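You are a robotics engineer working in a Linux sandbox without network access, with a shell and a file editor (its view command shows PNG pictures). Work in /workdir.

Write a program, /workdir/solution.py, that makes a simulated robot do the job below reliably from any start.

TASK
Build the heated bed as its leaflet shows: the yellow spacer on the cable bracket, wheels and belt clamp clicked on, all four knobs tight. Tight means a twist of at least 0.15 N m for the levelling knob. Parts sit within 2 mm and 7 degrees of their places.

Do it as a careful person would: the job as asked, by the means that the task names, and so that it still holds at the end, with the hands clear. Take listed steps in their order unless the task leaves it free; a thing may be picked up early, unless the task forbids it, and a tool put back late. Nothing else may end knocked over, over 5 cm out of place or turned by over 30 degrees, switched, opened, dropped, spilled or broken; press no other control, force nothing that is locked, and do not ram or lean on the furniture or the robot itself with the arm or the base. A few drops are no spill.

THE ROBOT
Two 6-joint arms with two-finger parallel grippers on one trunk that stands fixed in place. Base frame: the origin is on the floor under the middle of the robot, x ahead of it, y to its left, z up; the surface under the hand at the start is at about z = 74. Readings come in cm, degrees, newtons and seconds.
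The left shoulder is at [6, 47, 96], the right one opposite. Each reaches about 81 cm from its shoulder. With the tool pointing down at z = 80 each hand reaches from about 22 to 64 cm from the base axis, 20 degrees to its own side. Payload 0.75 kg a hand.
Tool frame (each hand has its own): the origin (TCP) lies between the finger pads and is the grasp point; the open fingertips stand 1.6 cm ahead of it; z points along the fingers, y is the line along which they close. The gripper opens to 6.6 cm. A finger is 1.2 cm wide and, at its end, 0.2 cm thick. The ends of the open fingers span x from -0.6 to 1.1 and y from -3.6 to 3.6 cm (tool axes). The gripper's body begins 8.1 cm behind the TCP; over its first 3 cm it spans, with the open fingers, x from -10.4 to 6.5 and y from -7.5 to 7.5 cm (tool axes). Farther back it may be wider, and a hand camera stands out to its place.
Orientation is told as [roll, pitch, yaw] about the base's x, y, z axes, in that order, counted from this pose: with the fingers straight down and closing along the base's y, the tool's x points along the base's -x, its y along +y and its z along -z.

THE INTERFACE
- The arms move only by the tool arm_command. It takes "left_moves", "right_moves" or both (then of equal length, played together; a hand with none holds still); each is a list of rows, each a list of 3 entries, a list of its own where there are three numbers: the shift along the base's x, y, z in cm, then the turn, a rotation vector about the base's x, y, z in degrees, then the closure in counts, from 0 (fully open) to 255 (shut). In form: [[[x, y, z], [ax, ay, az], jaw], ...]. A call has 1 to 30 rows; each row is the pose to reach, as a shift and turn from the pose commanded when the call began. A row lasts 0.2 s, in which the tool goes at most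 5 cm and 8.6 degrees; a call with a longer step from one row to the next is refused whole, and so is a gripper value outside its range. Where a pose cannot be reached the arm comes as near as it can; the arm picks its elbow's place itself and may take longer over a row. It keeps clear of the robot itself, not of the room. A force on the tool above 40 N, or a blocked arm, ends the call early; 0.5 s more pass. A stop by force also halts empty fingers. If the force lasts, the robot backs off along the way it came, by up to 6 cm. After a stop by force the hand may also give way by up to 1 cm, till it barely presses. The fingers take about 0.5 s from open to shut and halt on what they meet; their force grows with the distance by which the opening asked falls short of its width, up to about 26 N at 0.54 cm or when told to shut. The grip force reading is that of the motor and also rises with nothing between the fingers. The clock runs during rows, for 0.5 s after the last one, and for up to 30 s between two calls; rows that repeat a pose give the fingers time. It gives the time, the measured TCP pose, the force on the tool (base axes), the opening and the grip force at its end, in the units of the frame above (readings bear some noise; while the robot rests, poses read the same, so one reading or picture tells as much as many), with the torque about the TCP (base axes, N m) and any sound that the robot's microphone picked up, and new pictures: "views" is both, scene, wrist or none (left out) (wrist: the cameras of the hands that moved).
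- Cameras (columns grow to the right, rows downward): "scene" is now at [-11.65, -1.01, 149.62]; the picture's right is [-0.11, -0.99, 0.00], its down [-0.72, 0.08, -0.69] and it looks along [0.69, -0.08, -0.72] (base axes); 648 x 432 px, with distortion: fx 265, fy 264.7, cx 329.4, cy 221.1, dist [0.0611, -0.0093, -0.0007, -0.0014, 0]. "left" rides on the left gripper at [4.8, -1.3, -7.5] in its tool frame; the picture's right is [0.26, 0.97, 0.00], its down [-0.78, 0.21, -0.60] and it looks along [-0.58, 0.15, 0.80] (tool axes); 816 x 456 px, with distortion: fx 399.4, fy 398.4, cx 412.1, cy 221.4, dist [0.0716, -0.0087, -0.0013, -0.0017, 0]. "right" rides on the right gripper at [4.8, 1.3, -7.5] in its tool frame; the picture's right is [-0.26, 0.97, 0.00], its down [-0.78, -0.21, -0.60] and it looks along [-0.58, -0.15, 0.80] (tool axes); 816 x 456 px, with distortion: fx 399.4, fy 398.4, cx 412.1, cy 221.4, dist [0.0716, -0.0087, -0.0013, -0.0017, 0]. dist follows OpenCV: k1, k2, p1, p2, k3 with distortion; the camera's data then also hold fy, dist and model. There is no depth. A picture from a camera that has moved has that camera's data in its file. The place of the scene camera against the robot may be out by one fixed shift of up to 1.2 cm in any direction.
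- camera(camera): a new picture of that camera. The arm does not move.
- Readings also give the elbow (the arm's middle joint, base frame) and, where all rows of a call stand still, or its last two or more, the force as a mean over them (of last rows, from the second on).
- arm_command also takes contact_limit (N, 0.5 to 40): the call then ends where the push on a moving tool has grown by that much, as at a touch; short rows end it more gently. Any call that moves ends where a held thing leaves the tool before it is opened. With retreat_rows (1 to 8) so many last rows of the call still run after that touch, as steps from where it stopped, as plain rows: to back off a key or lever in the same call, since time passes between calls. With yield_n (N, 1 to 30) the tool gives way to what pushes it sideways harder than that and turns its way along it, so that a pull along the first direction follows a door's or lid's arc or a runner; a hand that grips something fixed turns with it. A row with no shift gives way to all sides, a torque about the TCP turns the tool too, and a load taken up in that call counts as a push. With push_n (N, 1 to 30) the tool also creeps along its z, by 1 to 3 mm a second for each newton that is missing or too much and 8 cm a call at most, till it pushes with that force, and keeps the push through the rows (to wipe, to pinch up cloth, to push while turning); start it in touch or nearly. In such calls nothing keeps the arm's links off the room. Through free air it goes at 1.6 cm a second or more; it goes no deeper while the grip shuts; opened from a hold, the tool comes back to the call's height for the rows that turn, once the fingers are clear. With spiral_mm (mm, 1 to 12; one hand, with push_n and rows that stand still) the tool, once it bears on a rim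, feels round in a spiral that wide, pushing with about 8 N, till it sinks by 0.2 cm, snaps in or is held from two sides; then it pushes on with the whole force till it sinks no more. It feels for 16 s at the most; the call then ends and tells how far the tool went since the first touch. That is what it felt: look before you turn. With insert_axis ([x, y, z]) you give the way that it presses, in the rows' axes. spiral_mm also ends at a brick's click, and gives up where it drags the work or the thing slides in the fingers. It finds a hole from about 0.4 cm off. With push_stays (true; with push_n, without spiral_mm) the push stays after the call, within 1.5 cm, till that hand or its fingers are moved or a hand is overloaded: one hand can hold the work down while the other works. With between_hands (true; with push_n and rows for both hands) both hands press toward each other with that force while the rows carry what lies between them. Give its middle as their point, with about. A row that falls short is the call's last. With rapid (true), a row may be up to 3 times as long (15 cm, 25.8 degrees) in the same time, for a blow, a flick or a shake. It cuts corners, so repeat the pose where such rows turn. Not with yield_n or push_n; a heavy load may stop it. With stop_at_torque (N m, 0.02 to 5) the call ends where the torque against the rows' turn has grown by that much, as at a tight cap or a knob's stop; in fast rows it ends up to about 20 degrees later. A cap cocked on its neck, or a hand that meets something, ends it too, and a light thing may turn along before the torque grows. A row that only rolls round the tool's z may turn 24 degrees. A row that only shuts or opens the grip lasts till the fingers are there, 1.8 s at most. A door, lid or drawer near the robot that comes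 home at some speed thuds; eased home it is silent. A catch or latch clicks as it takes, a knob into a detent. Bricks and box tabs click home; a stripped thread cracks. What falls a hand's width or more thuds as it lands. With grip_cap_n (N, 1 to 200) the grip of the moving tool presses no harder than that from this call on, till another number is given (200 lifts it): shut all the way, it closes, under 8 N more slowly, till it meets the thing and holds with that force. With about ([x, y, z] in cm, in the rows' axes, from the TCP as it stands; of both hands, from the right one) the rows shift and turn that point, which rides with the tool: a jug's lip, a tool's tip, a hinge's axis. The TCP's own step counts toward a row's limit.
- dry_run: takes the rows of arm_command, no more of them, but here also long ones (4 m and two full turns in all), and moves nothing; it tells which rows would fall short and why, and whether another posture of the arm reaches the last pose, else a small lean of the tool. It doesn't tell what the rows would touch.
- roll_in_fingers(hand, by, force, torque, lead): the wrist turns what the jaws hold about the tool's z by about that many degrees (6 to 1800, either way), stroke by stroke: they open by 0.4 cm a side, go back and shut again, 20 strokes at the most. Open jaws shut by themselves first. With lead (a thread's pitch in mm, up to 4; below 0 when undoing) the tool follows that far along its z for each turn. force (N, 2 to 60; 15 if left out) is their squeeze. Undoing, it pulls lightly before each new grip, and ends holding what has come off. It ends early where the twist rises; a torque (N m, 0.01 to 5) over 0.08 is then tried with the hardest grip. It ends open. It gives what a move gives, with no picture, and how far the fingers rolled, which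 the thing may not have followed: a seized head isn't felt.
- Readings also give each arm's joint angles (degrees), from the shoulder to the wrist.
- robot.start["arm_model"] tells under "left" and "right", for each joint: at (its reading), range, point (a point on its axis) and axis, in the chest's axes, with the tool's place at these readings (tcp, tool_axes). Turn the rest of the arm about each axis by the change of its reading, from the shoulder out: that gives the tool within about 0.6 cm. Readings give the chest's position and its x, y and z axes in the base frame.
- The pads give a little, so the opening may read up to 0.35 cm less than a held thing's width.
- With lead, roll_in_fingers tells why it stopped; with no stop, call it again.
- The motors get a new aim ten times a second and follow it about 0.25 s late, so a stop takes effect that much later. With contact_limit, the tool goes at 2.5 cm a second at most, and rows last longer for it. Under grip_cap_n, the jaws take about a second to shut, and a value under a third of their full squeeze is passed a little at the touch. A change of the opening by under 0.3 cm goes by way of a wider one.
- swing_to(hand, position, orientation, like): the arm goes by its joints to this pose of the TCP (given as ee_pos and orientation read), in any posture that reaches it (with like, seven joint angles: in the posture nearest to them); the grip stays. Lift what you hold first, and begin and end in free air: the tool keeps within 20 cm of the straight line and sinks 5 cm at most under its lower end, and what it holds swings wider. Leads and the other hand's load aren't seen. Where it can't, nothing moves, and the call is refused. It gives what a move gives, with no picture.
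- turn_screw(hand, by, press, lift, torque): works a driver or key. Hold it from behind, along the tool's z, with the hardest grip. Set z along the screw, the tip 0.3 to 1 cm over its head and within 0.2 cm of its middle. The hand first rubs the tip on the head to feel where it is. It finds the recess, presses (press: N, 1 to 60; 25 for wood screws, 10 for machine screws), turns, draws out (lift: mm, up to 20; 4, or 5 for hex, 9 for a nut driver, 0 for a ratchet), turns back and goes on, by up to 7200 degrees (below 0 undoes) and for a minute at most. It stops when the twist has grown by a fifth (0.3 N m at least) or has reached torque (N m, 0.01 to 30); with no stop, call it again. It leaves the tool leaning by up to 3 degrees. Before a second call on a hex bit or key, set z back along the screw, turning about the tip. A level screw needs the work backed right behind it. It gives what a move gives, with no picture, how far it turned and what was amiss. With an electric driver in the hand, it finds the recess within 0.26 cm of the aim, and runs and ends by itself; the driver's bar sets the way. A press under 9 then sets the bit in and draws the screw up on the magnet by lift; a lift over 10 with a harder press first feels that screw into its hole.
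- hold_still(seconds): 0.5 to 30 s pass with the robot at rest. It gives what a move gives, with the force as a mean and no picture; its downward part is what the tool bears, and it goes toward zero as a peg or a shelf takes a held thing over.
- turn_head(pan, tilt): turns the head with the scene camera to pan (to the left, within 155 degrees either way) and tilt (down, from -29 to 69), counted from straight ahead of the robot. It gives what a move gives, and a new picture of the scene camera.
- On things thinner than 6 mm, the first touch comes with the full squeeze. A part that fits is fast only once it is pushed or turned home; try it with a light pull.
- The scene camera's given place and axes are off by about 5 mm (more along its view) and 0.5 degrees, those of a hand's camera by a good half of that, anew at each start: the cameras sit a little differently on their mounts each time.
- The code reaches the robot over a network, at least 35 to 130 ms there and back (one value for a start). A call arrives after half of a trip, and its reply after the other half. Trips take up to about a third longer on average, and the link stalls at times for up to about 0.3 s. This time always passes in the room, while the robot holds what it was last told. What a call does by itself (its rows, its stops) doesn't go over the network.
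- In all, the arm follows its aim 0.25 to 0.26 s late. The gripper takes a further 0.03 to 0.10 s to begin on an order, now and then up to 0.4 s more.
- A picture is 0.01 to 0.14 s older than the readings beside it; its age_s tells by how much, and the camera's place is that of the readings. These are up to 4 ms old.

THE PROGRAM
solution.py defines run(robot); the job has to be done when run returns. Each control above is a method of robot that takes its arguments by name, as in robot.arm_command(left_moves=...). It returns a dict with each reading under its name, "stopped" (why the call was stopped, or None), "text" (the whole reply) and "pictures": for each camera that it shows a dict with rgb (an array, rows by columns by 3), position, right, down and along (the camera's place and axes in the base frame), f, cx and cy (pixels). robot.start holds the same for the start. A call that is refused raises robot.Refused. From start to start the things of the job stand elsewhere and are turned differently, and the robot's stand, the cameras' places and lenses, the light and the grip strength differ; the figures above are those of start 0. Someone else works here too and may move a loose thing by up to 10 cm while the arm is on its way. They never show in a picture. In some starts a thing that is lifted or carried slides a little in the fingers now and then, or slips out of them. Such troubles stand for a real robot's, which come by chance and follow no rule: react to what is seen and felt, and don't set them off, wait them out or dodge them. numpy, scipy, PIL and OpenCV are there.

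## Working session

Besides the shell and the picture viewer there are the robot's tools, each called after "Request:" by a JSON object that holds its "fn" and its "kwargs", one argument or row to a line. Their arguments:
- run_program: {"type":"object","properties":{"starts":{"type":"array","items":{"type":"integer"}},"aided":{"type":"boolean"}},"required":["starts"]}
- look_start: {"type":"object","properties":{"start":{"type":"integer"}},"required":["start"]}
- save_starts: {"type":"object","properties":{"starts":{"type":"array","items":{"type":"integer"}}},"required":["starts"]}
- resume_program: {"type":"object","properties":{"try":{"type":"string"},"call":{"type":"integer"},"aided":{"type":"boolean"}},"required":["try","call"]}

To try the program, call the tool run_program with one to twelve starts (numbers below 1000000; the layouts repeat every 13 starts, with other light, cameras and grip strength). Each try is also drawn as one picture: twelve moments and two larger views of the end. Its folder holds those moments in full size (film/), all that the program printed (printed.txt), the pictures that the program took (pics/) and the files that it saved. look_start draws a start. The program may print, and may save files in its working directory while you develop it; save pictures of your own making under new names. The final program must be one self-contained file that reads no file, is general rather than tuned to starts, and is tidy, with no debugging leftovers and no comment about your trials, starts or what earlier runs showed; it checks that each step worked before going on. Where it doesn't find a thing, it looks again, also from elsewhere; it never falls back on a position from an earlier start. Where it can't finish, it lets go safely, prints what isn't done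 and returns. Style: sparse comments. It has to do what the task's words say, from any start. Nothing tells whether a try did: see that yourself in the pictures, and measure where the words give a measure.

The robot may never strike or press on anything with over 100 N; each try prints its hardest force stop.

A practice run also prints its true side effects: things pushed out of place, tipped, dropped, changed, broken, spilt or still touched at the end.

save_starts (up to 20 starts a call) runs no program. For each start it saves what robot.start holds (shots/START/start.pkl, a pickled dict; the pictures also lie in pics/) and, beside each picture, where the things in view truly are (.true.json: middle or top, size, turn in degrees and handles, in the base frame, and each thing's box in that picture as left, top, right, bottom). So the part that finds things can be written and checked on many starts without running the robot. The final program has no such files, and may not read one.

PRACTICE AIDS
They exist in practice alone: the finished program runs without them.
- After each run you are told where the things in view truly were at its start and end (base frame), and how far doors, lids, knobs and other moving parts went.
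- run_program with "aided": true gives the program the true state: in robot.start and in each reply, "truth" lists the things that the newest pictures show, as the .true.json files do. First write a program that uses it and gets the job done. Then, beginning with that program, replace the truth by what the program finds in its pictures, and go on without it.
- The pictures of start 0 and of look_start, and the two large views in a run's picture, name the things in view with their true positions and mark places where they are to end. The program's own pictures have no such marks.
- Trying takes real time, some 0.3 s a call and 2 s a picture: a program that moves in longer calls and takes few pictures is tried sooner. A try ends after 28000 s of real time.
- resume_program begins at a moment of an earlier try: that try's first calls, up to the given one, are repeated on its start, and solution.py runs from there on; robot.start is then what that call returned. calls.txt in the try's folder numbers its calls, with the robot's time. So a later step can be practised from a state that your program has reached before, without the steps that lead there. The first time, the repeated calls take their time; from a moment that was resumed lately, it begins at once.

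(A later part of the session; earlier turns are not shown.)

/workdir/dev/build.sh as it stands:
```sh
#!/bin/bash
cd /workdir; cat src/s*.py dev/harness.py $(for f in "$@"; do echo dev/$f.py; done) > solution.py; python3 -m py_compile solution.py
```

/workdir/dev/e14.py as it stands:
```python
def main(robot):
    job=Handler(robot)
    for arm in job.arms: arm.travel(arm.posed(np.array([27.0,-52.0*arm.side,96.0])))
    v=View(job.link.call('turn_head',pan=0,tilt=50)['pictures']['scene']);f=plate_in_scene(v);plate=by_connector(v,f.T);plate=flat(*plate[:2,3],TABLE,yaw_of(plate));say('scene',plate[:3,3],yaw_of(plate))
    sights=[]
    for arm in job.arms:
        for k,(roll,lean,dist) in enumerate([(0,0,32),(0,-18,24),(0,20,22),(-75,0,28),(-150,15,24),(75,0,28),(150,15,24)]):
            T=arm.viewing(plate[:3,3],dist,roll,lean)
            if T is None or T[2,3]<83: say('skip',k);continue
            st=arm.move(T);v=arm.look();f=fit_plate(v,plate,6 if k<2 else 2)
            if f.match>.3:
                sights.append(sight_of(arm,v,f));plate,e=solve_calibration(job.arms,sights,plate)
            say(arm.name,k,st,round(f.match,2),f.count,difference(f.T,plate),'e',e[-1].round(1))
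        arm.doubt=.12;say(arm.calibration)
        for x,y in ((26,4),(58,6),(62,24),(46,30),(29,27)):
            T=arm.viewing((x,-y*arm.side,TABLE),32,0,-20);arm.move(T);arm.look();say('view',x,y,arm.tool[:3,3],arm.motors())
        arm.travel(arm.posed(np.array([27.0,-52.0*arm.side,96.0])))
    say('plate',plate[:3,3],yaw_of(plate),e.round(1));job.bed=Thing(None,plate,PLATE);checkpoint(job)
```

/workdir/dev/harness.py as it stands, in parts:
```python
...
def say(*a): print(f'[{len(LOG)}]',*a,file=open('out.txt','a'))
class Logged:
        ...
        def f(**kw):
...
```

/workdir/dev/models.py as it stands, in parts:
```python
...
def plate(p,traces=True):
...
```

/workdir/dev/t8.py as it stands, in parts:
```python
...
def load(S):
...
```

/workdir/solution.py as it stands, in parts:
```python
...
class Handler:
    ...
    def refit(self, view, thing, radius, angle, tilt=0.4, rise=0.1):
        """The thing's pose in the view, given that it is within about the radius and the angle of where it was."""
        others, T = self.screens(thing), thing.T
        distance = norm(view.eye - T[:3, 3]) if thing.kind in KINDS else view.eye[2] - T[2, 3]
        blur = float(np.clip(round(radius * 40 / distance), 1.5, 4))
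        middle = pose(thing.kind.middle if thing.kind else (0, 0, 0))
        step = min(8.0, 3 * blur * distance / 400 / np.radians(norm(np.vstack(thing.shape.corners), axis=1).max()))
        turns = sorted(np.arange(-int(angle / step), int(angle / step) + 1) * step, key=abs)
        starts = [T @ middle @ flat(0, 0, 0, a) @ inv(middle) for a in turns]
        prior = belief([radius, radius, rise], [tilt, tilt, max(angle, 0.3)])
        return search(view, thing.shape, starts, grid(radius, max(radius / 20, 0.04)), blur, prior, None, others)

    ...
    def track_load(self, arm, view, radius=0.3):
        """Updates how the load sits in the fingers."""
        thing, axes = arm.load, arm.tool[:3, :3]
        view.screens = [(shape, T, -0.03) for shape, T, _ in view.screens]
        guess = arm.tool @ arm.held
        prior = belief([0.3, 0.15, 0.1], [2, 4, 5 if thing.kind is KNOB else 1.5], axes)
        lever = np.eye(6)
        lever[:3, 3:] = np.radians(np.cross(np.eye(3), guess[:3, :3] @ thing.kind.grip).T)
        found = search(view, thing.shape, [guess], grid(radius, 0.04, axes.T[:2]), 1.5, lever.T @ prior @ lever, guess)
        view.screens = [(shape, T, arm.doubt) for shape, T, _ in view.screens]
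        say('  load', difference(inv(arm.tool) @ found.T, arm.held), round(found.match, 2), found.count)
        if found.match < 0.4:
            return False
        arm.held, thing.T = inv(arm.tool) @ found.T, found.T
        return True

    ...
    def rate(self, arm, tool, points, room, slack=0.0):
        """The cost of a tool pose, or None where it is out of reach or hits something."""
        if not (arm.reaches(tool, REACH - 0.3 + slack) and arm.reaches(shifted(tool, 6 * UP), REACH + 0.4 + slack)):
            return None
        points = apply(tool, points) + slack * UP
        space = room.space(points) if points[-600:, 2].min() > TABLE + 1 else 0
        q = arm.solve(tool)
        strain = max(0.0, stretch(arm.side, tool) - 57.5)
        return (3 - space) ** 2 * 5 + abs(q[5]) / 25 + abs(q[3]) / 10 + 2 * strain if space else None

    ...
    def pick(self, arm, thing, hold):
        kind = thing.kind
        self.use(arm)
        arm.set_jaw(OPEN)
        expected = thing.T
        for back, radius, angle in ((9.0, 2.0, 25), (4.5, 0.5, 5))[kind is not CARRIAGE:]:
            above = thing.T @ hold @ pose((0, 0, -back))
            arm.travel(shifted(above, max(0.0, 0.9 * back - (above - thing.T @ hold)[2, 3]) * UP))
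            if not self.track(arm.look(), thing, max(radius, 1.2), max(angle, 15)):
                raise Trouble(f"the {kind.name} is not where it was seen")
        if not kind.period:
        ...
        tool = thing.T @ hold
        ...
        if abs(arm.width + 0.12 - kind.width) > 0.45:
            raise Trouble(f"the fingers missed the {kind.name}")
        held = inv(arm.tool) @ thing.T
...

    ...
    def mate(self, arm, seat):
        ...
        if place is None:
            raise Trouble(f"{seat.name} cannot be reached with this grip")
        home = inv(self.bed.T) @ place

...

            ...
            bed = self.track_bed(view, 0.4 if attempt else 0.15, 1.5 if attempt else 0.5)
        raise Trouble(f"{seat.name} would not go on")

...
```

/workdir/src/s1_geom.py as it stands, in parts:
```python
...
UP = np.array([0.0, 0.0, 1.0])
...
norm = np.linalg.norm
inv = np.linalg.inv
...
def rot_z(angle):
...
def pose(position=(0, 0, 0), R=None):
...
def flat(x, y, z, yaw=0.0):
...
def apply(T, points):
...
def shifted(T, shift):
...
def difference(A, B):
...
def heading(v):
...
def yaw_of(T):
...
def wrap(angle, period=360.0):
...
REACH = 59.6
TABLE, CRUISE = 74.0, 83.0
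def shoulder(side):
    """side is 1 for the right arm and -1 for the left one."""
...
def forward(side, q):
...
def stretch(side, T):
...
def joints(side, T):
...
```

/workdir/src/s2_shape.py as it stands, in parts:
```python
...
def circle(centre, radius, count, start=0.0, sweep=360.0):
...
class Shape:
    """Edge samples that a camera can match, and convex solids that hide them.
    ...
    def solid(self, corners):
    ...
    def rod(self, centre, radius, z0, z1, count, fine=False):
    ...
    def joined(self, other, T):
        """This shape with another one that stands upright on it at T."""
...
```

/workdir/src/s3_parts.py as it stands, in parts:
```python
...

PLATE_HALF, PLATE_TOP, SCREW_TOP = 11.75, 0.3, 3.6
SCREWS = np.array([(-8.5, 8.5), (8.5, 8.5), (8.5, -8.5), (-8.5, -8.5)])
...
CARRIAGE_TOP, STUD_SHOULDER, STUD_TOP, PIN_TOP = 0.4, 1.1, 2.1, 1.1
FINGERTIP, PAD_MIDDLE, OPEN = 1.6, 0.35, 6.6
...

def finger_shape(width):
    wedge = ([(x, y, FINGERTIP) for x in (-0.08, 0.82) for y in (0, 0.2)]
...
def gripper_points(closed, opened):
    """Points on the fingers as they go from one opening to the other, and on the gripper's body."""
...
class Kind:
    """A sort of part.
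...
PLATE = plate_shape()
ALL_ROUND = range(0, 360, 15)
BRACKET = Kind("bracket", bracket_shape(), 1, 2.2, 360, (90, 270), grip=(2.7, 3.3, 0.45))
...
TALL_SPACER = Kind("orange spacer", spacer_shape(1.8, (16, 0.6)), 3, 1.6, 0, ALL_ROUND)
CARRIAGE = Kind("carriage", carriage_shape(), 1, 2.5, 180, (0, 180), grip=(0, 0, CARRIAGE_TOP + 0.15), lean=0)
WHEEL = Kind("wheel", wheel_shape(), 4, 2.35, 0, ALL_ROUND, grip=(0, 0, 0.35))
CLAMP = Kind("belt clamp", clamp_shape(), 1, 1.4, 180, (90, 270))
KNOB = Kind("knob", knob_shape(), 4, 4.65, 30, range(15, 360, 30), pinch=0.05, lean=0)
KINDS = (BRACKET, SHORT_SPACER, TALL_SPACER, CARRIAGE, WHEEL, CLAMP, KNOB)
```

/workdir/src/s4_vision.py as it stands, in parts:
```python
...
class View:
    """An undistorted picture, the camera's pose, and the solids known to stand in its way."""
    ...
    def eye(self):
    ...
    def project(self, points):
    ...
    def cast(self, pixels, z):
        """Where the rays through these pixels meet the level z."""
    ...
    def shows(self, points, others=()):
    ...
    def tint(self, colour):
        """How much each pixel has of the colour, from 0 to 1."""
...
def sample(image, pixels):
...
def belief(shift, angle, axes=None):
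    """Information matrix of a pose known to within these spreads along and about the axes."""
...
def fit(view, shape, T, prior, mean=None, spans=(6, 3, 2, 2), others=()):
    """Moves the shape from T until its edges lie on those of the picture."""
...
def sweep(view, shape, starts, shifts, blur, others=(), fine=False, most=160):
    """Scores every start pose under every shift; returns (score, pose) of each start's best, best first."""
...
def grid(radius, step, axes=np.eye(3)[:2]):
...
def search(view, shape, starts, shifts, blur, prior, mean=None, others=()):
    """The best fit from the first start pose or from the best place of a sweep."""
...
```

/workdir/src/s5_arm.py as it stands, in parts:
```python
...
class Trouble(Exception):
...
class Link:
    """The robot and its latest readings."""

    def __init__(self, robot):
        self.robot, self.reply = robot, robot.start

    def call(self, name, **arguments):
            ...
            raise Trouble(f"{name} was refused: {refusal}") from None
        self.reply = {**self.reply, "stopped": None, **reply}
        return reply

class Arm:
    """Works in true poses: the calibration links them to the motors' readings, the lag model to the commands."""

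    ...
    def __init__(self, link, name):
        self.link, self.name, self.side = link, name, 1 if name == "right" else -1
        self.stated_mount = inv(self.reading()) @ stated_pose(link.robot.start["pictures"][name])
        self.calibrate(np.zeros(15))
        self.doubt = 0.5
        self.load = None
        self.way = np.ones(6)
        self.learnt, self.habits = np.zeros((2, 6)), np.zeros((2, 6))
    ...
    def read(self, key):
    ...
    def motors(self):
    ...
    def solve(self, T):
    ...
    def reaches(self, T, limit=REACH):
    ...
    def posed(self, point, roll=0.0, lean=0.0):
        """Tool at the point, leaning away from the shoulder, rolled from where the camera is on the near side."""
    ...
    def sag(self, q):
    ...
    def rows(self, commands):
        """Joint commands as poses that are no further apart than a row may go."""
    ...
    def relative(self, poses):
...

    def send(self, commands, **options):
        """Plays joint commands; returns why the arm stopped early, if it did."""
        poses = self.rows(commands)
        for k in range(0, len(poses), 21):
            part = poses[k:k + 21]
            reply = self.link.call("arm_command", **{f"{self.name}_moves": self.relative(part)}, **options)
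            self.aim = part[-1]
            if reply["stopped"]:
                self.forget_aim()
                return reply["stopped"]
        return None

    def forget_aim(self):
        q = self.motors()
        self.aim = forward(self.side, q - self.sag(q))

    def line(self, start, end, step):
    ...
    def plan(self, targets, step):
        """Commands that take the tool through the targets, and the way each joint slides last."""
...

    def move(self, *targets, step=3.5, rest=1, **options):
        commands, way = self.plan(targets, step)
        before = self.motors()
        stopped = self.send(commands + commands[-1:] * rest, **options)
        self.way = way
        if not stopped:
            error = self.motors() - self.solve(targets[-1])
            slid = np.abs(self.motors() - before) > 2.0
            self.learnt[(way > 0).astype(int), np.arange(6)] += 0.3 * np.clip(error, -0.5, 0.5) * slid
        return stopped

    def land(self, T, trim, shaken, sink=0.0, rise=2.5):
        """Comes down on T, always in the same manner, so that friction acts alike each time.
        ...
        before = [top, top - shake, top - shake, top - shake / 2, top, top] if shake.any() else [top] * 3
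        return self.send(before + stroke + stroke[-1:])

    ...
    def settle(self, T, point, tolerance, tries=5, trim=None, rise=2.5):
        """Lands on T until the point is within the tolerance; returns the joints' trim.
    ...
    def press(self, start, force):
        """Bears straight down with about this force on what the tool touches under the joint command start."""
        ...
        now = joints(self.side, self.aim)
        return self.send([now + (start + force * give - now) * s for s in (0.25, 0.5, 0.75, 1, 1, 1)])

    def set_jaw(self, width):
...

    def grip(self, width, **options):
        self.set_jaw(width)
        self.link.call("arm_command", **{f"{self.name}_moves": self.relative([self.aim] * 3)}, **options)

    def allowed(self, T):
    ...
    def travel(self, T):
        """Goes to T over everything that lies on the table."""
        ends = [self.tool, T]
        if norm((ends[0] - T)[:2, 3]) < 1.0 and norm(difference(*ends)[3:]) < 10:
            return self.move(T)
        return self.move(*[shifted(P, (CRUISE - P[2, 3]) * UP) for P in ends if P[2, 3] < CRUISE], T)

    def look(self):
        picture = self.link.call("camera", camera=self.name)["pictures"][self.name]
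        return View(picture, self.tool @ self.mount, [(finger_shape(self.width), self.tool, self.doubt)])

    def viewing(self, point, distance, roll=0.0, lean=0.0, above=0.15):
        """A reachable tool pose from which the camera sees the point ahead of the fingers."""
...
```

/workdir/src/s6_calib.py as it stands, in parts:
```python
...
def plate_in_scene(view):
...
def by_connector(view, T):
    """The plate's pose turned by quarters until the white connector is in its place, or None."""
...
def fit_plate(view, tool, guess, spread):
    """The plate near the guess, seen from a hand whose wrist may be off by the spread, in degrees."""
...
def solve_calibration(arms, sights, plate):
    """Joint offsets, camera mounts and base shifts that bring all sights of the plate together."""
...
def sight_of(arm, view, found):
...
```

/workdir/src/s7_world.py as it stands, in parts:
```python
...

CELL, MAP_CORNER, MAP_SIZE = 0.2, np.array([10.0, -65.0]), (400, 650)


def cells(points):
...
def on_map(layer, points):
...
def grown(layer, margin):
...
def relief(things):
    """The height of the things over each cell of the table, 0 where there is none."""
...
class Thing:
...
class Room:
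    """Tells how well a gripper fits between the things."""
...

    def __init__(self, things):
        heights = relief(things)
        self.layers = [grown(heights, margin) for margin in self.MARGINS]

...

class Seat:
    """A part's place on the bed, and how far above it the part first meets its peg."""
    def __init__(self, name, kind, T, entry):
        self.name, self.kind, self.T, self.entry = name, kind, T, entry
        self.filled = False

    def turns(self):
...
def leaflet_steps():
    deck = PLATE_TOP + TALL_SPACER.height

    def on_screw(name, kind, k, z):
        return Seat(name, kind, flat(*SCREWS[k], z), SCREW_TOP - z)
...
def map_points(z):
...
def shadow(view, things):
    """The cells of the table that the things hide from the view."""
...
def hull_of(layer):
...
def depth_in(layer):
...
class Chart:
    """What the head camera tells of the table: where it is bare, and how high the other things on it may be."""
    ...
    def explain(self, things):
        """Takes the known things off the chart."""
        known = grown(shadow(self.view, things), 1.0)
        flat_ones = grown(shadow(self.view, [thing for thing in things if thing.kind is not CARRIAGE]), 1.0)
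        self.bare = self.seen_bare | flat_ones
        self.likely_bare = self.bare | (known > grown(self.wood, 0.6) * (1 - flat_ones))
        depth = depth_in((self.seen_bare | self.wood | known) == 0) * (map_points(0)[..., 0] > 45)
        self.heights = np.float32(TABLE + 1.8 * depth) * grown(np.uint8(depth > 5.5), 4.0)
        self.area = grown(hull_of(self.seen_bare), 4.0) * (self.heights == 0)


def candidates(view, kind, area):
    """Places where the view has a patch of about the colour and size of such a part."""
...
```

```bash
cd /workdir; mkdir -p dev/old; cp -r src dev/old/src_0130; python3 - <<'E'
def sub(p,a,b,n=1):
    s=open(p).read();assert s.count(a)>=1,(p,a);open(p,'w').write(s.replace(a,b) if n==0 else s.replace(a,b,n))
p='/workdir/src/s5_arm.py'
sub(p,'''    """The robot and its latest readings."""

    def __init__(self, robot):
        self.robot, self.reply = robot, robot.start
''','''    """The robot, its latest readings, and how many snaps it has heard."""

    def __init__(self, robot):
        self.robot, self.reply, self.snaps = robot, robot.start, 0
''')
sub(p,'''        self.reply = {**self.reply, "stopped": None, **reply}
''','''        self.reply = {**self.reply, **reply}
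        self.snaps += any(sound in str(reply.get("heard")) for sound in ("snap", "click"))
''')
sub(p,'''        self.load = None
''','''        self.load = self.held = None
''')
sub(p,'''    def send(self, commands, **options):
        """Plays joint commands; returns why the arm stopped early, if it did."""
        poses = self.rows(commands)
        for k in range(0, len(poses), 21):
            part = poses[k:k + 21]
            reply = self.link.call("arm_command", **{f"{self.name}_moves": self.relative(part)}, **options)
            self.aim = part[-1]
            if reply["stopped"]:
                self.forget_aim()
                return reply["stopped"]
        return None

    def forget_aim(self):
        q = self.motors()
        self.aim = forward(self.side, q - self.sag(q))
''','''    def play(self, poses, **options):
        """Runs one call; returns whether it ended at the torque asked for. Any other stop is trouble."""
        reply = self.link.call("arm_command", **{f"{self.name}_moves": self.relative(poses)}, **options)
        self.aim = poses[-1]
        stopped = reply["stopped"] or ("out of reach" in reply["text"] and "a pose was out of reach")
        if stopped:
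            q = self.motors()
            self.aim = forward(self.side, q - self.sag(q))
            if not ("stop_at_torque" in options and "torque" in stopped):
                raise Trouble(f"the {self.name} arm stopped: {stopped}")
        return bool(stopped)

    def send(self, commands):
        poses = self.rows(commands)
        for k in range(0, len(poses), 28):
            self.play(poses[k:k + 28])

    def roll(self, angle, step, **options):
        """Turns the wrist alone; clockwise, seen from above, for a positive angle."""
        count = int(np.ceil(abs(angle) / step))
        return self.play([self.aim @ flat(0, 0, 0, angle * (k + 1) / count) for k in range(count)], **options)

    def push(self, shift, step):
        """Shifts the command, which the tool follows as far as nothing holds it."""
        count = int(norm(shift) / step) + 1
        poses = [shifted(self.aim, shift * (k + 1) / count) for k in range(count)]
        self.send([joints(self.side, T) for T in poses + poses[-1:]])
''')
sub(p,'''    def move(self, *targets, step=3.5, rest=1, **options):
        commands, way = self.plan(targets, step)
        before = self.motors()
        stopped = self.send(commands + commands[-1:] * rest, **options)
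        self.way = way
        if not stopped:
            error = self.motors() - self.solve(targets[-1])
            slid = np.abs(self.motors() - before) > 2.0
            self.learnt[(way > 0).astype(int), np.arange(6)] += 0.3 * np.clip(error, -0.5, 0.5) * slid
        return stopped
''','''    def move(self, *targets, step=3.5, rest=1, free=True):
        commands, self.way = self.plan(targets, step)
        before = self.motors()
        self.send(commands + commands[-1:] * rest)
        error = self.motors() - self.solve(targets[-1])
        slid = free * (np.abs(self.motors() - before) > 2.0)
        self.learnt[(self.way > 0).astype(int), np.arange(6)] += 0.3 * np.clip(error, -0.5, 0.5) * slid

    def lift(self, height):
        self.move(shifted(self.tool, height * UP), step=1.0, rest=0, free=False)
''')
sub(p,"        return self.send(before + stroke + stroke[-1:])","        self.send(before + stroke + stroke[-1:])")
sub(p,"        return self.send([now + (start","        self.send([now + (start")
sub(p,'''    def grip(self, width, **options):
        self.set_jaw(width)
        self.link.call("arm_command", **{f"{self.name}_moves": self.relative([self.aim] * 3)}, **options)
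''','''    def grip(self, width):
        self.set_jaw(width)
        self.play([self.aim] * 3)
''')
sub(p,'''        if norm((ends[0] - T)[:2, 3]) < 1.0 and norm(difference(*ends)[3:]) < 10:
            return self.move(T)
        return self.move(*[shifted(P, (CRUISE - P[2, 3]) * UP) for P in ends if P[2, 3] < CRUISE], T)
''','''        far = norm((ends[0] - T)[:2, 3]) > 1.0 or norm(difference(*ends)[3:]) > 10
        self.move(*[shifted(P, (CRUISE - P[2, 3]) * UP) for P in ends if far and P[2, 3] < CRUISE], T)
''')
sub(p,'''["pictures"][self.name]
        return View''','''["pictures"][self.name]
        if self.load:
            self.load.T = self.tool @ self.held
        return View''')
p='/workdir/src/s3_parts.py'
sub(p,'''def finger_shape(width):''','''def screw_shape():
    shape = Shape()
    shape.rod((0, 0), 0.195, PLATE_TOP, SCREW_TOP, 12)
    return shape


def finger_shape(width):''')
sub(p,'''KINDS = (''','''SCREW = Kind("screw", screw_shape(), 4, 0.4, 0, ALL_ROUND, grip=(0, 0, SCREW_TOP - 0.7))
KINDS = (''')
p='/workdir/src/s7_world.py'
sub(p,'''    def __init__(self, things):
        heights = relief(things)
''','''    def __init__(self, heights):
''')
sub(p,'''        self.filled = False
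''','''        self.part, self.fast, self.turned = None, False, 0.0
''')
sub(p,'''        known = grown(shadow(self.view, things), 1.0)
        flat_ones = grown(shadow(self.view, [thing for thing in things if thing.kind is not CARRIAGE]), 1.0)
        self.bare = self.seen_bare | flat_ones
        self.likely_bare = self.bare | (known > grown(self.wood, 0.6) * (1 - flat_ones))
''','''        table = hull_of(self.seen_bare)
        known = grown(shadow(self.view, things), 1.4)
        level = grown(shadow(self.view, [thing for thing in things if thing.kind is not CARRIAGE]), 1.4)
        self.wood &= ~grown(shadow(self.view, [thing for thing in things if thing.kind is not CARRIAGE]), 0.8)
        self.bare = (self.seen_bare | level) & table & ~self.wood
        self.likely_bare = self.bare | (known & table & ~grown(self.wood, 0.4))
''')
sub(p,"grown(hull_of(self.seen_bare), 4.0)","grown(table, 4.0)")
s=open(p).read();s=s[:s.index('def candidates')]
s+='''def patches(view, kind):
    """The middle and the size, in pixels, of each patch that has about the colour of such a part."""
    if kind.shape.colour:
        mask = view.tint(kind.shape.colour) > 0.5
    else:
        light = np.uint8(2.5 * view.lab[..., 0])
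        around = cv2.medianBlur(light, 71).astype(np.float32)
        mask = (light < 0.62 * around) | (light > np.maximum(2.2 * around, around + 60))
    for outline in cv2.findContours(np.uint8(mask), cv2.RETR_CCOMP, cv2.CHAIN_APPROX_NONE)[0]:
        moments = cv2.moments(cv2.convexHull(outline))
        if moments["m00"] > 30:
            yield np.array([moments["m10"], moments["m01"]]) / moments["m00"], moments["m00"]


def colour_share(view, thing, others):
    """How much of the thing, where the view shows it, has its colour."""
    inner = np.vstack([(corners + 1.5 * corners.mean(axis=0)) / 2.5 for corners in thing.shape.corners])
    inner = apply(thing.T, inner)
    inner = inner[view.shows(inner, others)]
    return float(np.mean(sample(view.tint(thing.shape.colour), view.project(inner)[None]) > 0.4)) if len(inner) else 0.0


def carriage_guesses(view, area):
    starts = [flat(x, y, TABLE + 0.5, yaw) for x in (33, 45, 57) for y in range(-42, 43, 12) for yaw in range(0, 90, 6)]
    guesses = []
    for _, T in sweep(view, CARRIAGE.shape, starts, grid(8.5, 0.6), 1.5, most=80):
        if on_map(area, T[:3, 3]) and all(norm((T - other)[:2, 3]) > 3 for other in guesses):
            guesses.append(T)
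    return guesses[:6]


def footprint(*things):
    return np.uint8(relief(things) > 0)


def trailed(T, screw, shifts):
    """Rows of x, y and yaw at which the plate ends when one screw is pulled straight by each of the shifts."""
    pin = apply(T, (*screw, 0))[:2]
    tail = T[:2, 3] - pin
    before = np.radians(wrap(heading(tail) - np.degrees(np.arctan2(-shifts[:, 1], -shifts[:, 0]))))
    swing = 2 * np.arctan(np.tan(before / 2) * np.exp(-norm(shifts, axis=1) / TRAIL)) - before
    middle = complex(*pin) + shifts @ [1, 1j] + complex(*tail) * np.exp(1j * swing)
    return np.c_[middle.real, middle.imag, yaw_of(T) + np.degrees(swing)]
'''
s=s.replace("CELL, MAP_CORNER, MAP_SIZE = 0.2, np.array([10.0, -65.0]), (400, 650)\n","CELL, MAP_CORNER, MAP_SIZE = 0.2, np.array([10.0, -65.0]), (400, 650)\nTRAIL = 24.0\n")
open(p,'w').write(s)
E
cat > src/s8_job.py <<'E'


# ---------------------------------------------------------------- looking

class Surveyor:
    """Knows where the things are."""

    POSTURES = ((0, 0, 32), (0, -18, 24), (0, 20, 22), (-75, 0, 28), (-150, 15, 24), (75, 0, 28), (150, 15, 24),
                (110, 5, 30), (35, -10, 28), (-35, 10, 26), (-110, 5, 30))
    TOURS = ((0, [(26, 4), (58, 6), (62, 24), (46, 30), (29, 27)]),
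             (0, [(28, 38), (46, 40), (62, 36), (56, 16), (42, 10), (28, 14)]),
             (70, [(26, 8), (28, 30), (44, 32), (62, 28), (60, 8), (44, 8)]))

    def __init__(self, robot):
        self.link = Link(robot)
        self.arms = Arm(self.link, "left"), Arm(self.link, "right")
        self.steps = leaflet_steps()
        self.seats = [seat for step in self.steps for seat in step]
        self.bed = self.chart = self.active = self.head = None
        self.loose = []

    def things(self, *left_out):
        waiting = [seat.part for seat in self.seats if seat.part and not seat.fast]
        return [thing for thing in [self.bed, *self.loose, *waiting] if thing not in left_out]

    def screens(self, thing):
        return [(other.shape, other.T, 0.1) for other in self.things(thing)
                if self.bed in (other, thing) or norm(other.middle - thing.middle) < other.kind.radius + 9]

    def room(self, *left_out):
        return Room(np.maximum(relief(self.things(*left_out)), self.chart.heights))

    def nearer(self, point):
        return self.arms[int(point[1] < 0)]

    def park(self, arm):
        T = arm.posed(np.array([27.0, -52.0 * arm.side, 96.0]))
        if norm((arm.tool - T)[:3, 3]) > 5:
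            arm.travel(T)

    def use(self, arm):
        if self.active not in (None, arm):
            self.park(self.active)
        self.active = arm

    def overview(self):
        for arm in sorted(self.arms, key=lambda arm: arm is not self.active):
            self.park(arm)
        self.active = None
        return View(self.link.call("turn_head", pan=0, tilt=50)["pictures"]["scene"], self.head)

    def view_from(self, arm, point, distance=32, roll=0, lean=-20):
        T = arm.viewing(point, distance, roll, lean)
        if T is None or T[2, 3] < CRUISE or Room(self.chart.heights).space(apply(T, gripper_points(0, OPEN))) < 3:
            return None
        self.use(arm)
        arm.travel(T)
        return arm.look()

    # ------------------------------------------------------------ following things

    def refit(self, view, thing, radius, angle, tilt=0.4, rise=0.1):
        """The thing's pose in the view, given that it is within about the radius and the angle of where it was."""
        others, T = self.screens(thing), thing.T
        distance = norm(view.eye - T[:3, 3]) if thing.kind else view.eye[2] - T[2, 3]
        blur = float(np.clip(round(radius * 40 / distance), 1.5, 4))
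        middle = pose(thing.kind.middle if thing.kind else (0, 0, 0))
        step = min(8.0, 3 * blur * distance / 400 / np.radians(norm(np.vstack(thing.shape.corners), axis=1).max()))
        turns = sorted(np.arange(-int(angle / step), int(angle / step) + 1) * step, key=abs)
        starts = [T @ middle @ flat(0, 0, 0, a) @ inv(middle) for a in turns]
        prior = belief([radius, radius, rise], [tilt, tilt, max(angle, 0.3)])
        return search(view, thing.shape, starts, grid(radius, max(radius / 20, 0.04)), blur, prior, None, others)

    def track_bed(self, view, radius, angle):
        """The bed's pose as this view has it, with the view's own small errors."""
        for radius, angle in ((radius, angle), (2.5, 8)):
            found = self.refit(view, self.bed, radius, angle, tilt=0.25)
            say('  bed', difference(found.T, self.bed.T), round(found.match, 2), found.count)
            if found.match >= 0.4 and found.count >= 15:
                self.bed.T = flat(*found.T[:2, 3], TABLE, yaw_of(found.T))
                return found.T
        raise Trouble("the plate is not where it was seen")

    def track(self, view, thing, radius, angle):
        tilted = thing.kind is CARRIAGE
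        angle = min(angle, thing.kind.period / 2)
        found = self.refit(view, thing, radius, angle, tilt=3 if tilted else 0.5, rise=0.5 if tilted else 0.02)
        say('  track', thing.kind.name, difference(found.T, thing.T), round(found.match, 2), found.count)
        if found.match < 0.5 or found.count < 25:
            raise Trouble(f"the {thing.kind.name} is not where it was seen")
        yaw = yaw_of(found.T if thing.kind.period else thing.T)
        thing.T = found.T if tilted else flat(*found.T[:2, 3], thing.T[2, 3], yaw)

    def track_load(self, arm, view, radius):
        """Updates how the load sits in the fingers."""
        thing, axes = arm.load, arm.tool[:3, :3]
        if arm.width < 0.6 * thing.kind.width:
            raise Trouble(f"the {thing.kind.name} has slipped out")
        view.screens = [(shape, T, -0.03) for shape, T, _ in view.screens]
        guess = arm.tool @ arm.held
        prior = belief([0.3, 0.15, 0.1], [2, 4, 5 if thing.kind is KNOB else 1.5], axes)
        lever = np.eye(6)
        lever[:3, 3:] = np.radians(np.cross(np.eye(3), guess[:3, :3] @ thing.kind.grip).T)
        found = search(view, thing.shape, [guess], grid(radius, 0.04, axes.T[:2]), 1.5, lever.T @ prior @ lever, guess)
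        view.screens = [(shape, T, arm.doubt) for shape, T, _ in view.screens]
        say('  load', difference(inv(arm.tool) @ found.T, arm.held), round(found.match, 2), found.count)
        if found.match >= 0.4:
            arm.held, thing.T = inv(arm.tool) @ found.T, found.T

    # ------------------------------------------------------------ finding things

    def calibrate(self):
        """Finds the plate, and learns the errors of both arms from how their cameras see it."""
        scene = self.overview()
        found = plate_in_scene(scene)
        T = by_connector(scene, found.T) if found.count else None
        if T is None:
            raise Trouble("the plate was not found")
        self.bed, sights = Thing(None, flat(*T[:2, 3], TABLE, yaw_of(T)), PLATE), []
        self.chart = Chart(scene, self.bed)
        for arm in self.arms:
            count, arm.doubt = 0, 0.5
            for roll, lean, distance in self.POSTURES:
                view = self.view_from(arm, self.bed.T[:3, 3], distance, roll, lean) if count < 7 else None
                if view is None:
                    continue
                found = fit_plate(view, arm.tool, self.bed.T, (9, 4, 3, 2)[min(count, 3)])
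                if found.match >= 0.42:
                    sights.append(sight_of(arm, view, found))
                    self.bed.T, errors = solve_calibration(self.arms, sights, self.bed.T)
                    count += 1
                say(' calib', arm.name, roll, lean, round(found.match, 2), found.count)
            say(' calibration', count, arm.calibration, errors.round(1) if count else '')
            if count < 5 or np.sum(errors > 5) > 1:
                raise Trouble(f"the {self.active.name} hand's views of the plate disagree")
            arm.doubt = 0.12
        found = fit(scene, PLATE, self.bed.T, belief([3, 3, 0.01], [0.01, 0.01, 3]), spans=(6, 5, 4, 4))
        self.head = self.bed.T @ inv(found.T) @ scene.camera

    def find_bed(self):
        scene = self.overview()
        found = plate_in_scene(scene)
        if not found.count:
            raise Trouble("the plate was not found")
        before = self.bed.T
        T = flat(*found.T[:2, 3], TABLE, yaw_of(before) + wrap(yaw_of(found.T) - yaw_of(before), 90))
        if norm(difference(T, before) / [1, 1, 1, 3, 3, 3]) > 1.5:
            turned = by_connector(scene, T)
            self.bed.T = T if turned is None else turned
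        self.chart = Chart(scene, self.bed)
        arm = next(arm for arm in (self.nearer(T[:3, 3]), *self.arms) if not arm.load)
        view = self.view_from(arm, self.bed.T[:3, 3], 28)
        if view is None:
            raise Trouble("the plate is out of the hands' sight")
        self.track_bed(view, 1.5, 4)

    def find_carriage(self):
        for T in carriage_guesses(self.chart.view, self.chart.area & ~footprint(self.bed)):
            view = self.view_from(self.nearer(T[:3, 3]), T[:3, 3], 30)
            fits = [self.refit(view, Thing(CARRIAGE, T @ flat(0, 0, 0, yaw)), 2.5, 8, 6, 1) for yaw in (0, 90) if view]
            say(' carriage?', T[:3, 3], [(round(f.match, 2), f.count) for f in fits])
            for found in fits:
                if found.match > 0.5 and found.count > 120:
                    self.loose.append(Thing(CARRIAGE, found.T))
                    return

    def sightings(self, view, kind):
        """The parts of this kind that the view shows on the table or on the bed, each with how well it matches."""
        floors = np.maximum(cv2.medianBlur(relief([self.bed]), 5), TABLE)
        for pixel, size in patches(view, kind):
            for z in TABLE + np.array([DECK + CARRIAGE_TOP, PLATE_TOP, 0]):
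                middle = view.cast(pixel, z + kind.middle[2])
                if on_map(floors, middle) > z - 0.1 and (z < TABLE + 1 or self.steps[2][0].fast):
                    break
            thing = Thing(kind, pose(middle - kind.middle))
            expected = cv2.contourArea(cv2.convexHull(np.float32(view.project(apply(thing.T, kind.corners)))))
            if norm(middle - view.eye) < 55 and on_map(self.chart.area, middle) and 0.25 < size / expected < 2:
                found = self.refit(view, thing, 1.0, kind.period / 2)
                thing.T = flat(*found.T[:2, 3], z, yaw_of(found.T))
                share = colour_share(view, thing, self.screens(thing)) if kind.shape.colour else 1
                if found.count >= 35 and found.match * min(1, share / 0.8) > 0.57:
                    yield found.match, thing

    def survey(self):
        """Finds all the loose parts anew, from more sides as long as some are missing."""
        first = self.nearer(np.mean([thing.middle for thing in self.loose], axis=0)) if self.loose else self.arms[0]
        self.loose, seen = [], []
        wanted = {kind: sum(seat.kind is kind and not seat.part for seat in self.seats) for kind in KINDS}
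        if wanted.pop(CARRIAGE):
            self.find_carriage()
        self.chart.explain(self.things())

        def best(kind, least):
            chosen = []
            for match, thing in sorted(seen, key=lambda item: -item[0]):
                if thing.kind is kind and match > least and all(norm(thing.middle - c.middle) > 1.4 for c in chosen):
                    chosen.append(thing)
            return chosen[:wanted[kind]]

        stops = [(arm, (x, -y * arm.side, TABLE), roll) for roll, points in self.TOURS
                 for arm in sorted(self.arms, key=lambda arm: arm is not first) for x, y in points]
        for k, (arm, point, roll) in enumerate(stops):
            missing = [kind for kind in wanted if len(best(kind, 0.7 if k < 10 else 0.62)) < wanted[kind]]
            view = self.view_from(arm, point, roll=roll) if missing else None
            for kind in missing if view else []:
                seen += self.sightings(view, kind)
        self.loose += [thing for kind in wanted for thing in best(kind, 0)]
        self.chart.explain(self.things())
        say('SURVEY', ' '.join(f'{t.kind.name[:3]}{t.middle[:2].round(1)}' for t in self.loose), 'missing', [k.name for k in missing])


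# ---------------------------------------------------------------- handling

class Handler(Surveyor):
    """Takes things from place to place."""

    @staticmethod
    def opening(kind, skew=0):
        return min(OPEN, kind.width + 1.8 + abs(skew) / 30)

    def rate(self, arm, tool, points, room, slack=0.0):
        """The cost of a tool pose, or None where it is out of reach or hits something."""
        if not (arm.reaches(tool, REACH - 0.3 + slack) and arm.reaches(shifted(tool, 6 * UP), REACH + 0.4 + slack)):
            return None
        points = apply(tool, points) + slack * UP
        space = room.space(points) if points[-600:, 2].min() > TABLE + 1 else 0
        q = arm.solve(tool)
        strain = max(0.0, stretch(arm.side, tool) - 57.5)
        return (3 - space) ** 2 * 5 + abs(q[5]) / 25 + abs(q[3]) / 10 + 2 * strain if space else None

    def grips(self, thing, leans, room, skews=(0,)):
        """The possible ways to take the thing, cheapest first."""
        kind, grips = thing.kind, []
        for skew in skews:
            points = gripper_points(kind.width, self.opening(kind, skew))
            for arm, lean, facing in itertools.product(self.arms, leans, kind.headings):
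                hold = kind.hold(facing + skew, lean)
                cost = self.rate(arm, thing.T @ hold, points, room)
                if cost is not None:
                    grips.append(Grip(cost + abs(lean) + abs(skew) / 2, arm, thing, hold, lean, skew))
        return sorted(grips, key=lambda grip: grip.cost)

    def ends(self, arm, kind, hold, places, room, slack=0.0):
        """The places that suit this hold, best first, as (cost, place)."""
        points = gripper_points(kind.width, kind.width + 1.0)
        rated = [(self.rate(arm, place @ hold, points, room, slack), place) for place in places]
        return sorted([item for item in rated if item[0] is not None], key=lambda item: item[0])

    def cleared(self, arm, tool):
        if tool[0, 3] > 36:
            return True
        self.use(arm)
        return arm.allowed(tool)

    def direct(self, things, seat):
        """The cheapest grip that brings one of the things to the seat, or None."""
        places, plans = [self.bed.T @ T for T in seat.turns()], []
        for thing in things:
            room, ends = self.room(thing), {}
            for grip in self.grips(thing, range(-seat.kind.lean, seat.kind.lean + 1, 5), room):
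                key = (grip.arm, grip.lean) if seat.kind.period <= 30 else id(grip)
                if key not in ends:
                    ends[key] = self.ends(grip.arm, seat.kind, grip.hold, places, room)
                plans += [(grip.cost + cost, grip) for cost, _ in ends[key][:1]]
        plans.sort(key=lambda plan: plan[0])
        return next((grip for _, grip in plans[:40] if self.cleared(grip.arm, grip.tool)), None)

    def free_places(self, thing, keep_out, bound_for=None):
        """Where the thing could be set down, best first, as (cost, place).

        Bound for one of some arms, it has to come within its reach, and may then also stand on the plate.
        """
        heights, kind = relief(self.things(thing)), thing.kind
        floors = {TABLE: (self.chart.likely_bare > 0) & (heights == 0)}
        if bound_for and kind is not CARRIAGE:
            floors[TABLE + PLATE_TOP] = np.abs(heights - TABLE - PLATE_TOP) < 0.01
        middle = kind.middle * [1, 1, 0]
        outline = map_points(0)[footprint(Thing(kind, pose((40, 0, 1) - middle))) > 0] - (40, 0, 0)
        outline, places = outline[np.linspace(0, len(outline) - 1, 150).astype(int)], []
        for z, floor in floors.items():
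            depth = depth_in(floor & (keep_out == 0))
            spots = map_points(z)[::6, ::6][depth[::6, ::6] > 1.2]
            reach = np.min([norm((spots - shoulder(arm.side))[:, :2], axis=1) for arm in bound_for or self.arms], axis=0)
            usable = (reach < 58.3) & (spots[:, 0] > 25.5)
            spots, reach = spots[usable], reach[usable]
            costs = (np.maximum(reach - 54, 0) + np.maximum(30 - spots[:, 0], 0) + 4 * (z > TABLE) * (1 + 3 * (kind is WHEEL))
                     + 0.15 * norm(spots - thing.middle, axis=1))
            for yaw in range(0, 360, 15):
                under = spots[:, None] + outline @ rot_z(yaw).T
                clear = on_map(depth, under).min(axis=1)
                unseen = (z == TABLE) * (on_map(self.chart.bare, under) == 0).mean(axis=1)
                rated = costs + 4 * np.maximum(3 - clear, 0) + 40 * unseen
                places += [(rated[k], spots[k], yaw) for k in np.flatnonzero(clear > 0.7)]
        places.sort(key=lambda item: item[0])
        return [(cost, flat(*spot, yaw) @ pose(-middle)) for cost, spot, yaw in places[:6000]]

    def landings(self, arm, kind, hold, places, room):
        """The first free places that suit this hold, as (cost, place)."""
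        points = gripper_points(kind.width, kind.width + 1.0)
        rated = ((cost, self.rate(arm, place @ hold, points, room), place) for cost, place in places
                 if stretch(arm.side, place @ hold) < REACH)
        return list(itertools.islice(((a + b, place) for a, b, place in rated if b is not None), 80))

    def move_aside(self, things, keep_out=0, bound_for=None):
        """Takes one of the things to a free place; returns whether there was a way."""
        plans = []
        for thing in things:
            kind, room = thing.kind, self.room(thing)
            leans = range(0, 1 if kind is CARRIAGE else 46, 5)
            skews = (0, 15, -15, 30, -30, 45, -45) if kind in (BRACKET, CLAMP) else (0,)
            places, tried = self.free_places(thing, keep_out, bound_for), []
            for grip in self.grips(thing, leans, room, skews)[:150]:
                key = grip.arm, grip.lean
                if key not in tried and len(tried) < 5 and self.cleared(grip.arm, grip.tool):
                    tried.append(key)
                    plans += [(grip.cost + cost, grip, place)
                              for cost, place in self.landings(grip.arm, kind, grip.hold, places, room)]
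        for cost, grip, place in sorted(plans, key=lambda plan: plan[0])[:40]:
            if self.cleared(grip.arm, place @ grip.hold):
                say('ASIDE', grip.thing.kind.name, grip.arm.name, 'lean', grip.lean, 'skew', grip.skew, grip.thing.middle, '->', place[:3, 3], round(cost), 't', self.link.reply['t'])
                self.pick(grip)
                self.put(grip.arm, place, grip.skew)
                return True
        return False

    def set_down(self, arm):
        thing = arm.load
        places = self.landings(arm, thing.kind, inv(arm.held), self.free_places(thing, 0), self.room(thing))
        for _, place in sorted(places, key=lambda item: item[0]):
            if self.cleared(arm, place @ inv(arm.held)):
                return self.put(arm, place)
        raise Trouble(f"there is no room for the {thing.kind.name}")

    # ------------------------------------------------------------ taking and leaving

    @staticmethod
    def backed_off(tool, distance):
        back = tool @ pose((0, 0, -distance))
        return shifted(back, max(0.0, 0.9 * distance - (back - tool)[2, 3]) * UP)

    def close_on(self, grip):
        arm, kind = grip.arm, grip.thing.kind
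        arm.set_jaw(self.opening(kind, grip.skew))
        tip = np.array([kind.pinch, 0, FINGERTIP])
        arm.settle(grip.tool, tip, [0.2, 0.2, 0.15, 2, 2, 2])
        arm.grip(0)
        say('  gripped', arm.width, 'tips', apply(arm.tool, tip) - apply(grip.thing.T, kind.grip))
        if not max(-0.45, -kind.width / 2) < arm.width + 0.12 - kind.width < 0.45 + abs(grip.skew) / 25:
            raise Trouble(f"the fingers missed the {kind.name}")

    def take(self, grip):
        arm, thing = grip.arm, grip.thing
        self.use(arm)
        arm.set_jaw(OPEN)
        for distance, radius in ((9.0, 2.0), (4.5, 1.2))[thing.kind is not CARRIAGE:]:
            arm.travel(self.backed_off(grip.tool, distance))
            self.track(arm.look(), thing, radius, 15)
        self.close_on(grip)

    def pick(self, grip):
        arm, thing = grip.arm, grip.thing
        self.take(grip)
        arm.load, arm.held = thing, inv(arm.tool) @ thing.T
        arm.held[1, 3] -= apply(arm.held, thing.kind.grip)[1]
        arm.lift(3.0)

    def release(self, arm):
        """Lets go, and looks at the place from above."""
        kind, tool = arm.load.kind, arm.tool
        arm.load.T, arm.load = tool @ arm.held, None
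        arm.grip(min(OPEN, arm.width + 1.1))
        arm.lift(kind.height + 0.6)
        arm.set_jaw(OPEN)
        arm.move(self.backed_off(tool, 4.5))
        return arm.look()

    def put(self, arm, place, skew=0):
        thing, tool = arm.load, place @ inv(arm.held)
        arm.travel(shifted(tool, 3.5 * UP))
        self.track_load(arm, arm.look(), 0.5)
        tool = place @ inv(arm.held)
        arm.settle(shifted(tool, 0.35 * UP), arm.held[:3, 3], [0.3, 0.3, 0.15, 2, 2, 6], tries=3)
        self.lower(arm, place, 0.15)
        view = self.release(arm)
        thing.T = flat(*thing.T[:2, 3], place[2, 3], yaw_of(thing.T))
        self.track(view, thing, 1.2, 15 + abs(skew))

    @staticmethod
    def lower(arm, place, step):
        """Lets the load down till it bears lightly; returns how far it then is above the place."""
        gap = (arm.tool @ arm.held - place)[2, 3]
        for more in (0.3, 0.2, 0.2):
            arm.push(-(max(gap, 0) + more) * UP, step)
            before, gap = gap, (arm.tool @ arm.held - place)[2, 3]
            say('  lowered', difference(arm.tool @ arm.held, place), arm.read('force'))
            if gap < 0.1 or before - gap < 0.05:
                break
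        return gap

    def mate(self, arm, seat):
        """Brings the load over its peg and down until it has entered; returns its place."""
        thing, kind = arm.load, seat.kind
        ends = self.ends(arm, kind, inv(arm.held), [self.bed.T @ T for T in seat.turns()], self.room(thing), 0.5)
        place = next((place for _, place in ends if self.cleared(arm, place @ inv(arm.held))), None)
        if place is None:
            raise Trouble(f"{seat.name} cannot be reached with this grip")
        home = inv(self.bed.T) @ place

        def tool_at(bed, height):
            return shifted(bed @ home, height * UP) @ inv(arm.held)

        def watch(slide, radius, angle):
            view = arm.look()
            self.track_load(arm, view, slide)
            return self.track_bed(view, radius, angle)

        arm.travel(tool_at(self.bed.T, seat.entry + 3.5))
        bed = watch(0.5, 0.8, 3)
        tolerance = [0.07, 0.07, 0.2, 2.5, 2.5, {CARRIAGE: 0.3, BRACKET: 1.0, CLAMP: 1.5}.get(kind, 6.0)]
        trim = aimed = None
        for attempt, offset in enumerate([(0, 0), (0, 0), (0, 0), *circle((0, 0), 0.12, 5), *circle((0, 0), 0.22, 7)]):
            hover = shifted(tool_at(bed, seat.entry + 0.45), (*offset, 0))
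            trim = None if trim is None else trim + arm.solve(aimed) - arm.solve(hover)
            trim, aimed = arm.settle(hover, arm.held[:3, 3], tolerance, trim=trim), hover
            if attempt:
                arm.land(hover, trim, 0, sink=1.05, rise=2.45)
                off = difference(arm.tool @ arm.held, bed @ home)
                say('  peck', attempt, off, arm.read('force'), 'IN' if off[2] < seat.entry - 0.3 else 'BLOCKED')
                if off[2] < seat.entry - 0.3:
                    return bed @ home
                arm.land(hover, trim, 0)
            bed = watch(0.15, *((0.4, 1.5) if attempt else (0.15, 0.5)))
        raise Trouble(f"{seat.name} would not go on")
E
cat > src/s9_job.py <<'E'


# ---------------------------------------------------------------- the job

class Job(Handler):
    EASY_REACH, FULL_REACH = 57.5, 58.6
    STROKE_END, TIP_CLEARANCE = 135.0, 0.7

    # ------------------------------------------------------------ bringing the plate within reach

    def stretches(self, poses):
        """How far from a shoulder the work still to do lies, for plates at these rows of x, y and yaw."""
        needs = [(complex(*seat.T[:2, 3]), self.arms, 0) for seat in self.steps[-1] if not seat.fast]
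        needs += [(0, [self.nearer(thing.middle)], 0.6) for thing in self.loose if thing.kind is CARRIAGE]
        middles, turns = poses[:, :2] @ [1, 1j], np.exp(1j * np.radians(poses[:, 2]))
        return np.array([np.min([abs(middles + point * turns - complex(*shoulder(arm.side)[:2])) for arm in arms], axis=0)
                         - allowance for point, arms, allowance in needs])

    def bed_in_reach(self):
        return self.stretches(np.array([[*self.bed.T[:2, 3], yaw_of(self.bed.T)]])).max() < self.FULL_REACH

    def plan_pull(self):
        """The best pull on a screw, as (cost, grip, shift, the area swept, the parts in the way)."""
        shifts, pulls, plans = grid(10, 0.5)[:, :2], [], []
        for seat in self.steps[-1]:
            if not seat.part:
                ends = trailed(self.bed.T, seat.T[:2, 3], shifts)
                far = self.stretches(ends)
                cost = (np.maximum(far - self.EASY_REACH, 0) + 15 * np.maximum(far - self.FULL_REACH + 0.5, 0)).sum(axis=0)
                cost += 0.15 * norm(shifts, axis=1) + 0.05 * np.abs(ends[:, 2] - yaw_of(self.bed.T))
                pulls += [(cost[k] + max(0, 37 - ends[k, 0]), seat, shifts[k]) for k in np.argsort(cost)[:250]
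                          if norm(shifts[k]) > 0.9]
        slab, room = Shape(), self.room(self.bed)
        slab.solid(PLATE.corners[0])
        allowed = grown(self.chart.likely_bare, 0.4) | grown(footprint(self.bed), 0.6)
        parts = {thing: grown(footprint(thing), 0.6) for thing in self.loose}
        grips = {seat: self.grips(Thing(SCREW, self.bed.T @ flat(*seat.T[:2, 3], 0)), (0, 10, 20), room)
                 for seat in self.steps[-1]}
        for cost, seat, shift in sorted(pulls, key=lambda pull: pull[0]):
            if plans and cost > min(plan[0] for plan in plans):
                break
            stages = trailed(self.bed.T, seat.T[:2, 3], np.outer([0.33, 0.66, 1], shift))
            swept = footprint(*[Thing(None, flat(x, y, TABLE, yaw), slab) for x, y, yaw in stages])
            grip = next((grip for grip in grips[seat]
                         if grip.arm.reaches(shifted(grip.tool, (*shift, 0)), REACH - 1)), None)
            if grip and np.sum(swept > allowed) < 20:
                in_way = [thing for thing, area in parts.items() if np.any(area & swept)]
                plans.append((cost + 0.1 * grip.cost + 2.5 * len(in_way), grip, shift, swept, in_way))
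        if not plans:
            raise Trouble("the plate cannot be brought within reach")
        return min(plans, key=lambda plan: plan[0])

    def pull_bed(self):
        cost, grip, shift, swept, in_way = self.plan_pull()
        say('PULL', grip.arm.name, grip.lean, grip.thing.T[:2, 3], shift, round(cost, 1), [t.kind.name for t in in_way], 'bed', self.bed.T[:2, 3], round(yaw_of(self.bed.T), 1), 't', self.link.reply['t'])
        if in_way:
            if not self.move_aside(in_way[:1], grown(swept, 3.0)) and not self.move_aside(in_way[:1], swept):
                raise Trouble(f"the {in_way[0].kind.name} is in the plate's way")
            return
        arm, screw = grip.arm, inv(self.bed.T) @ grip.thing.T
        self.use(arm)
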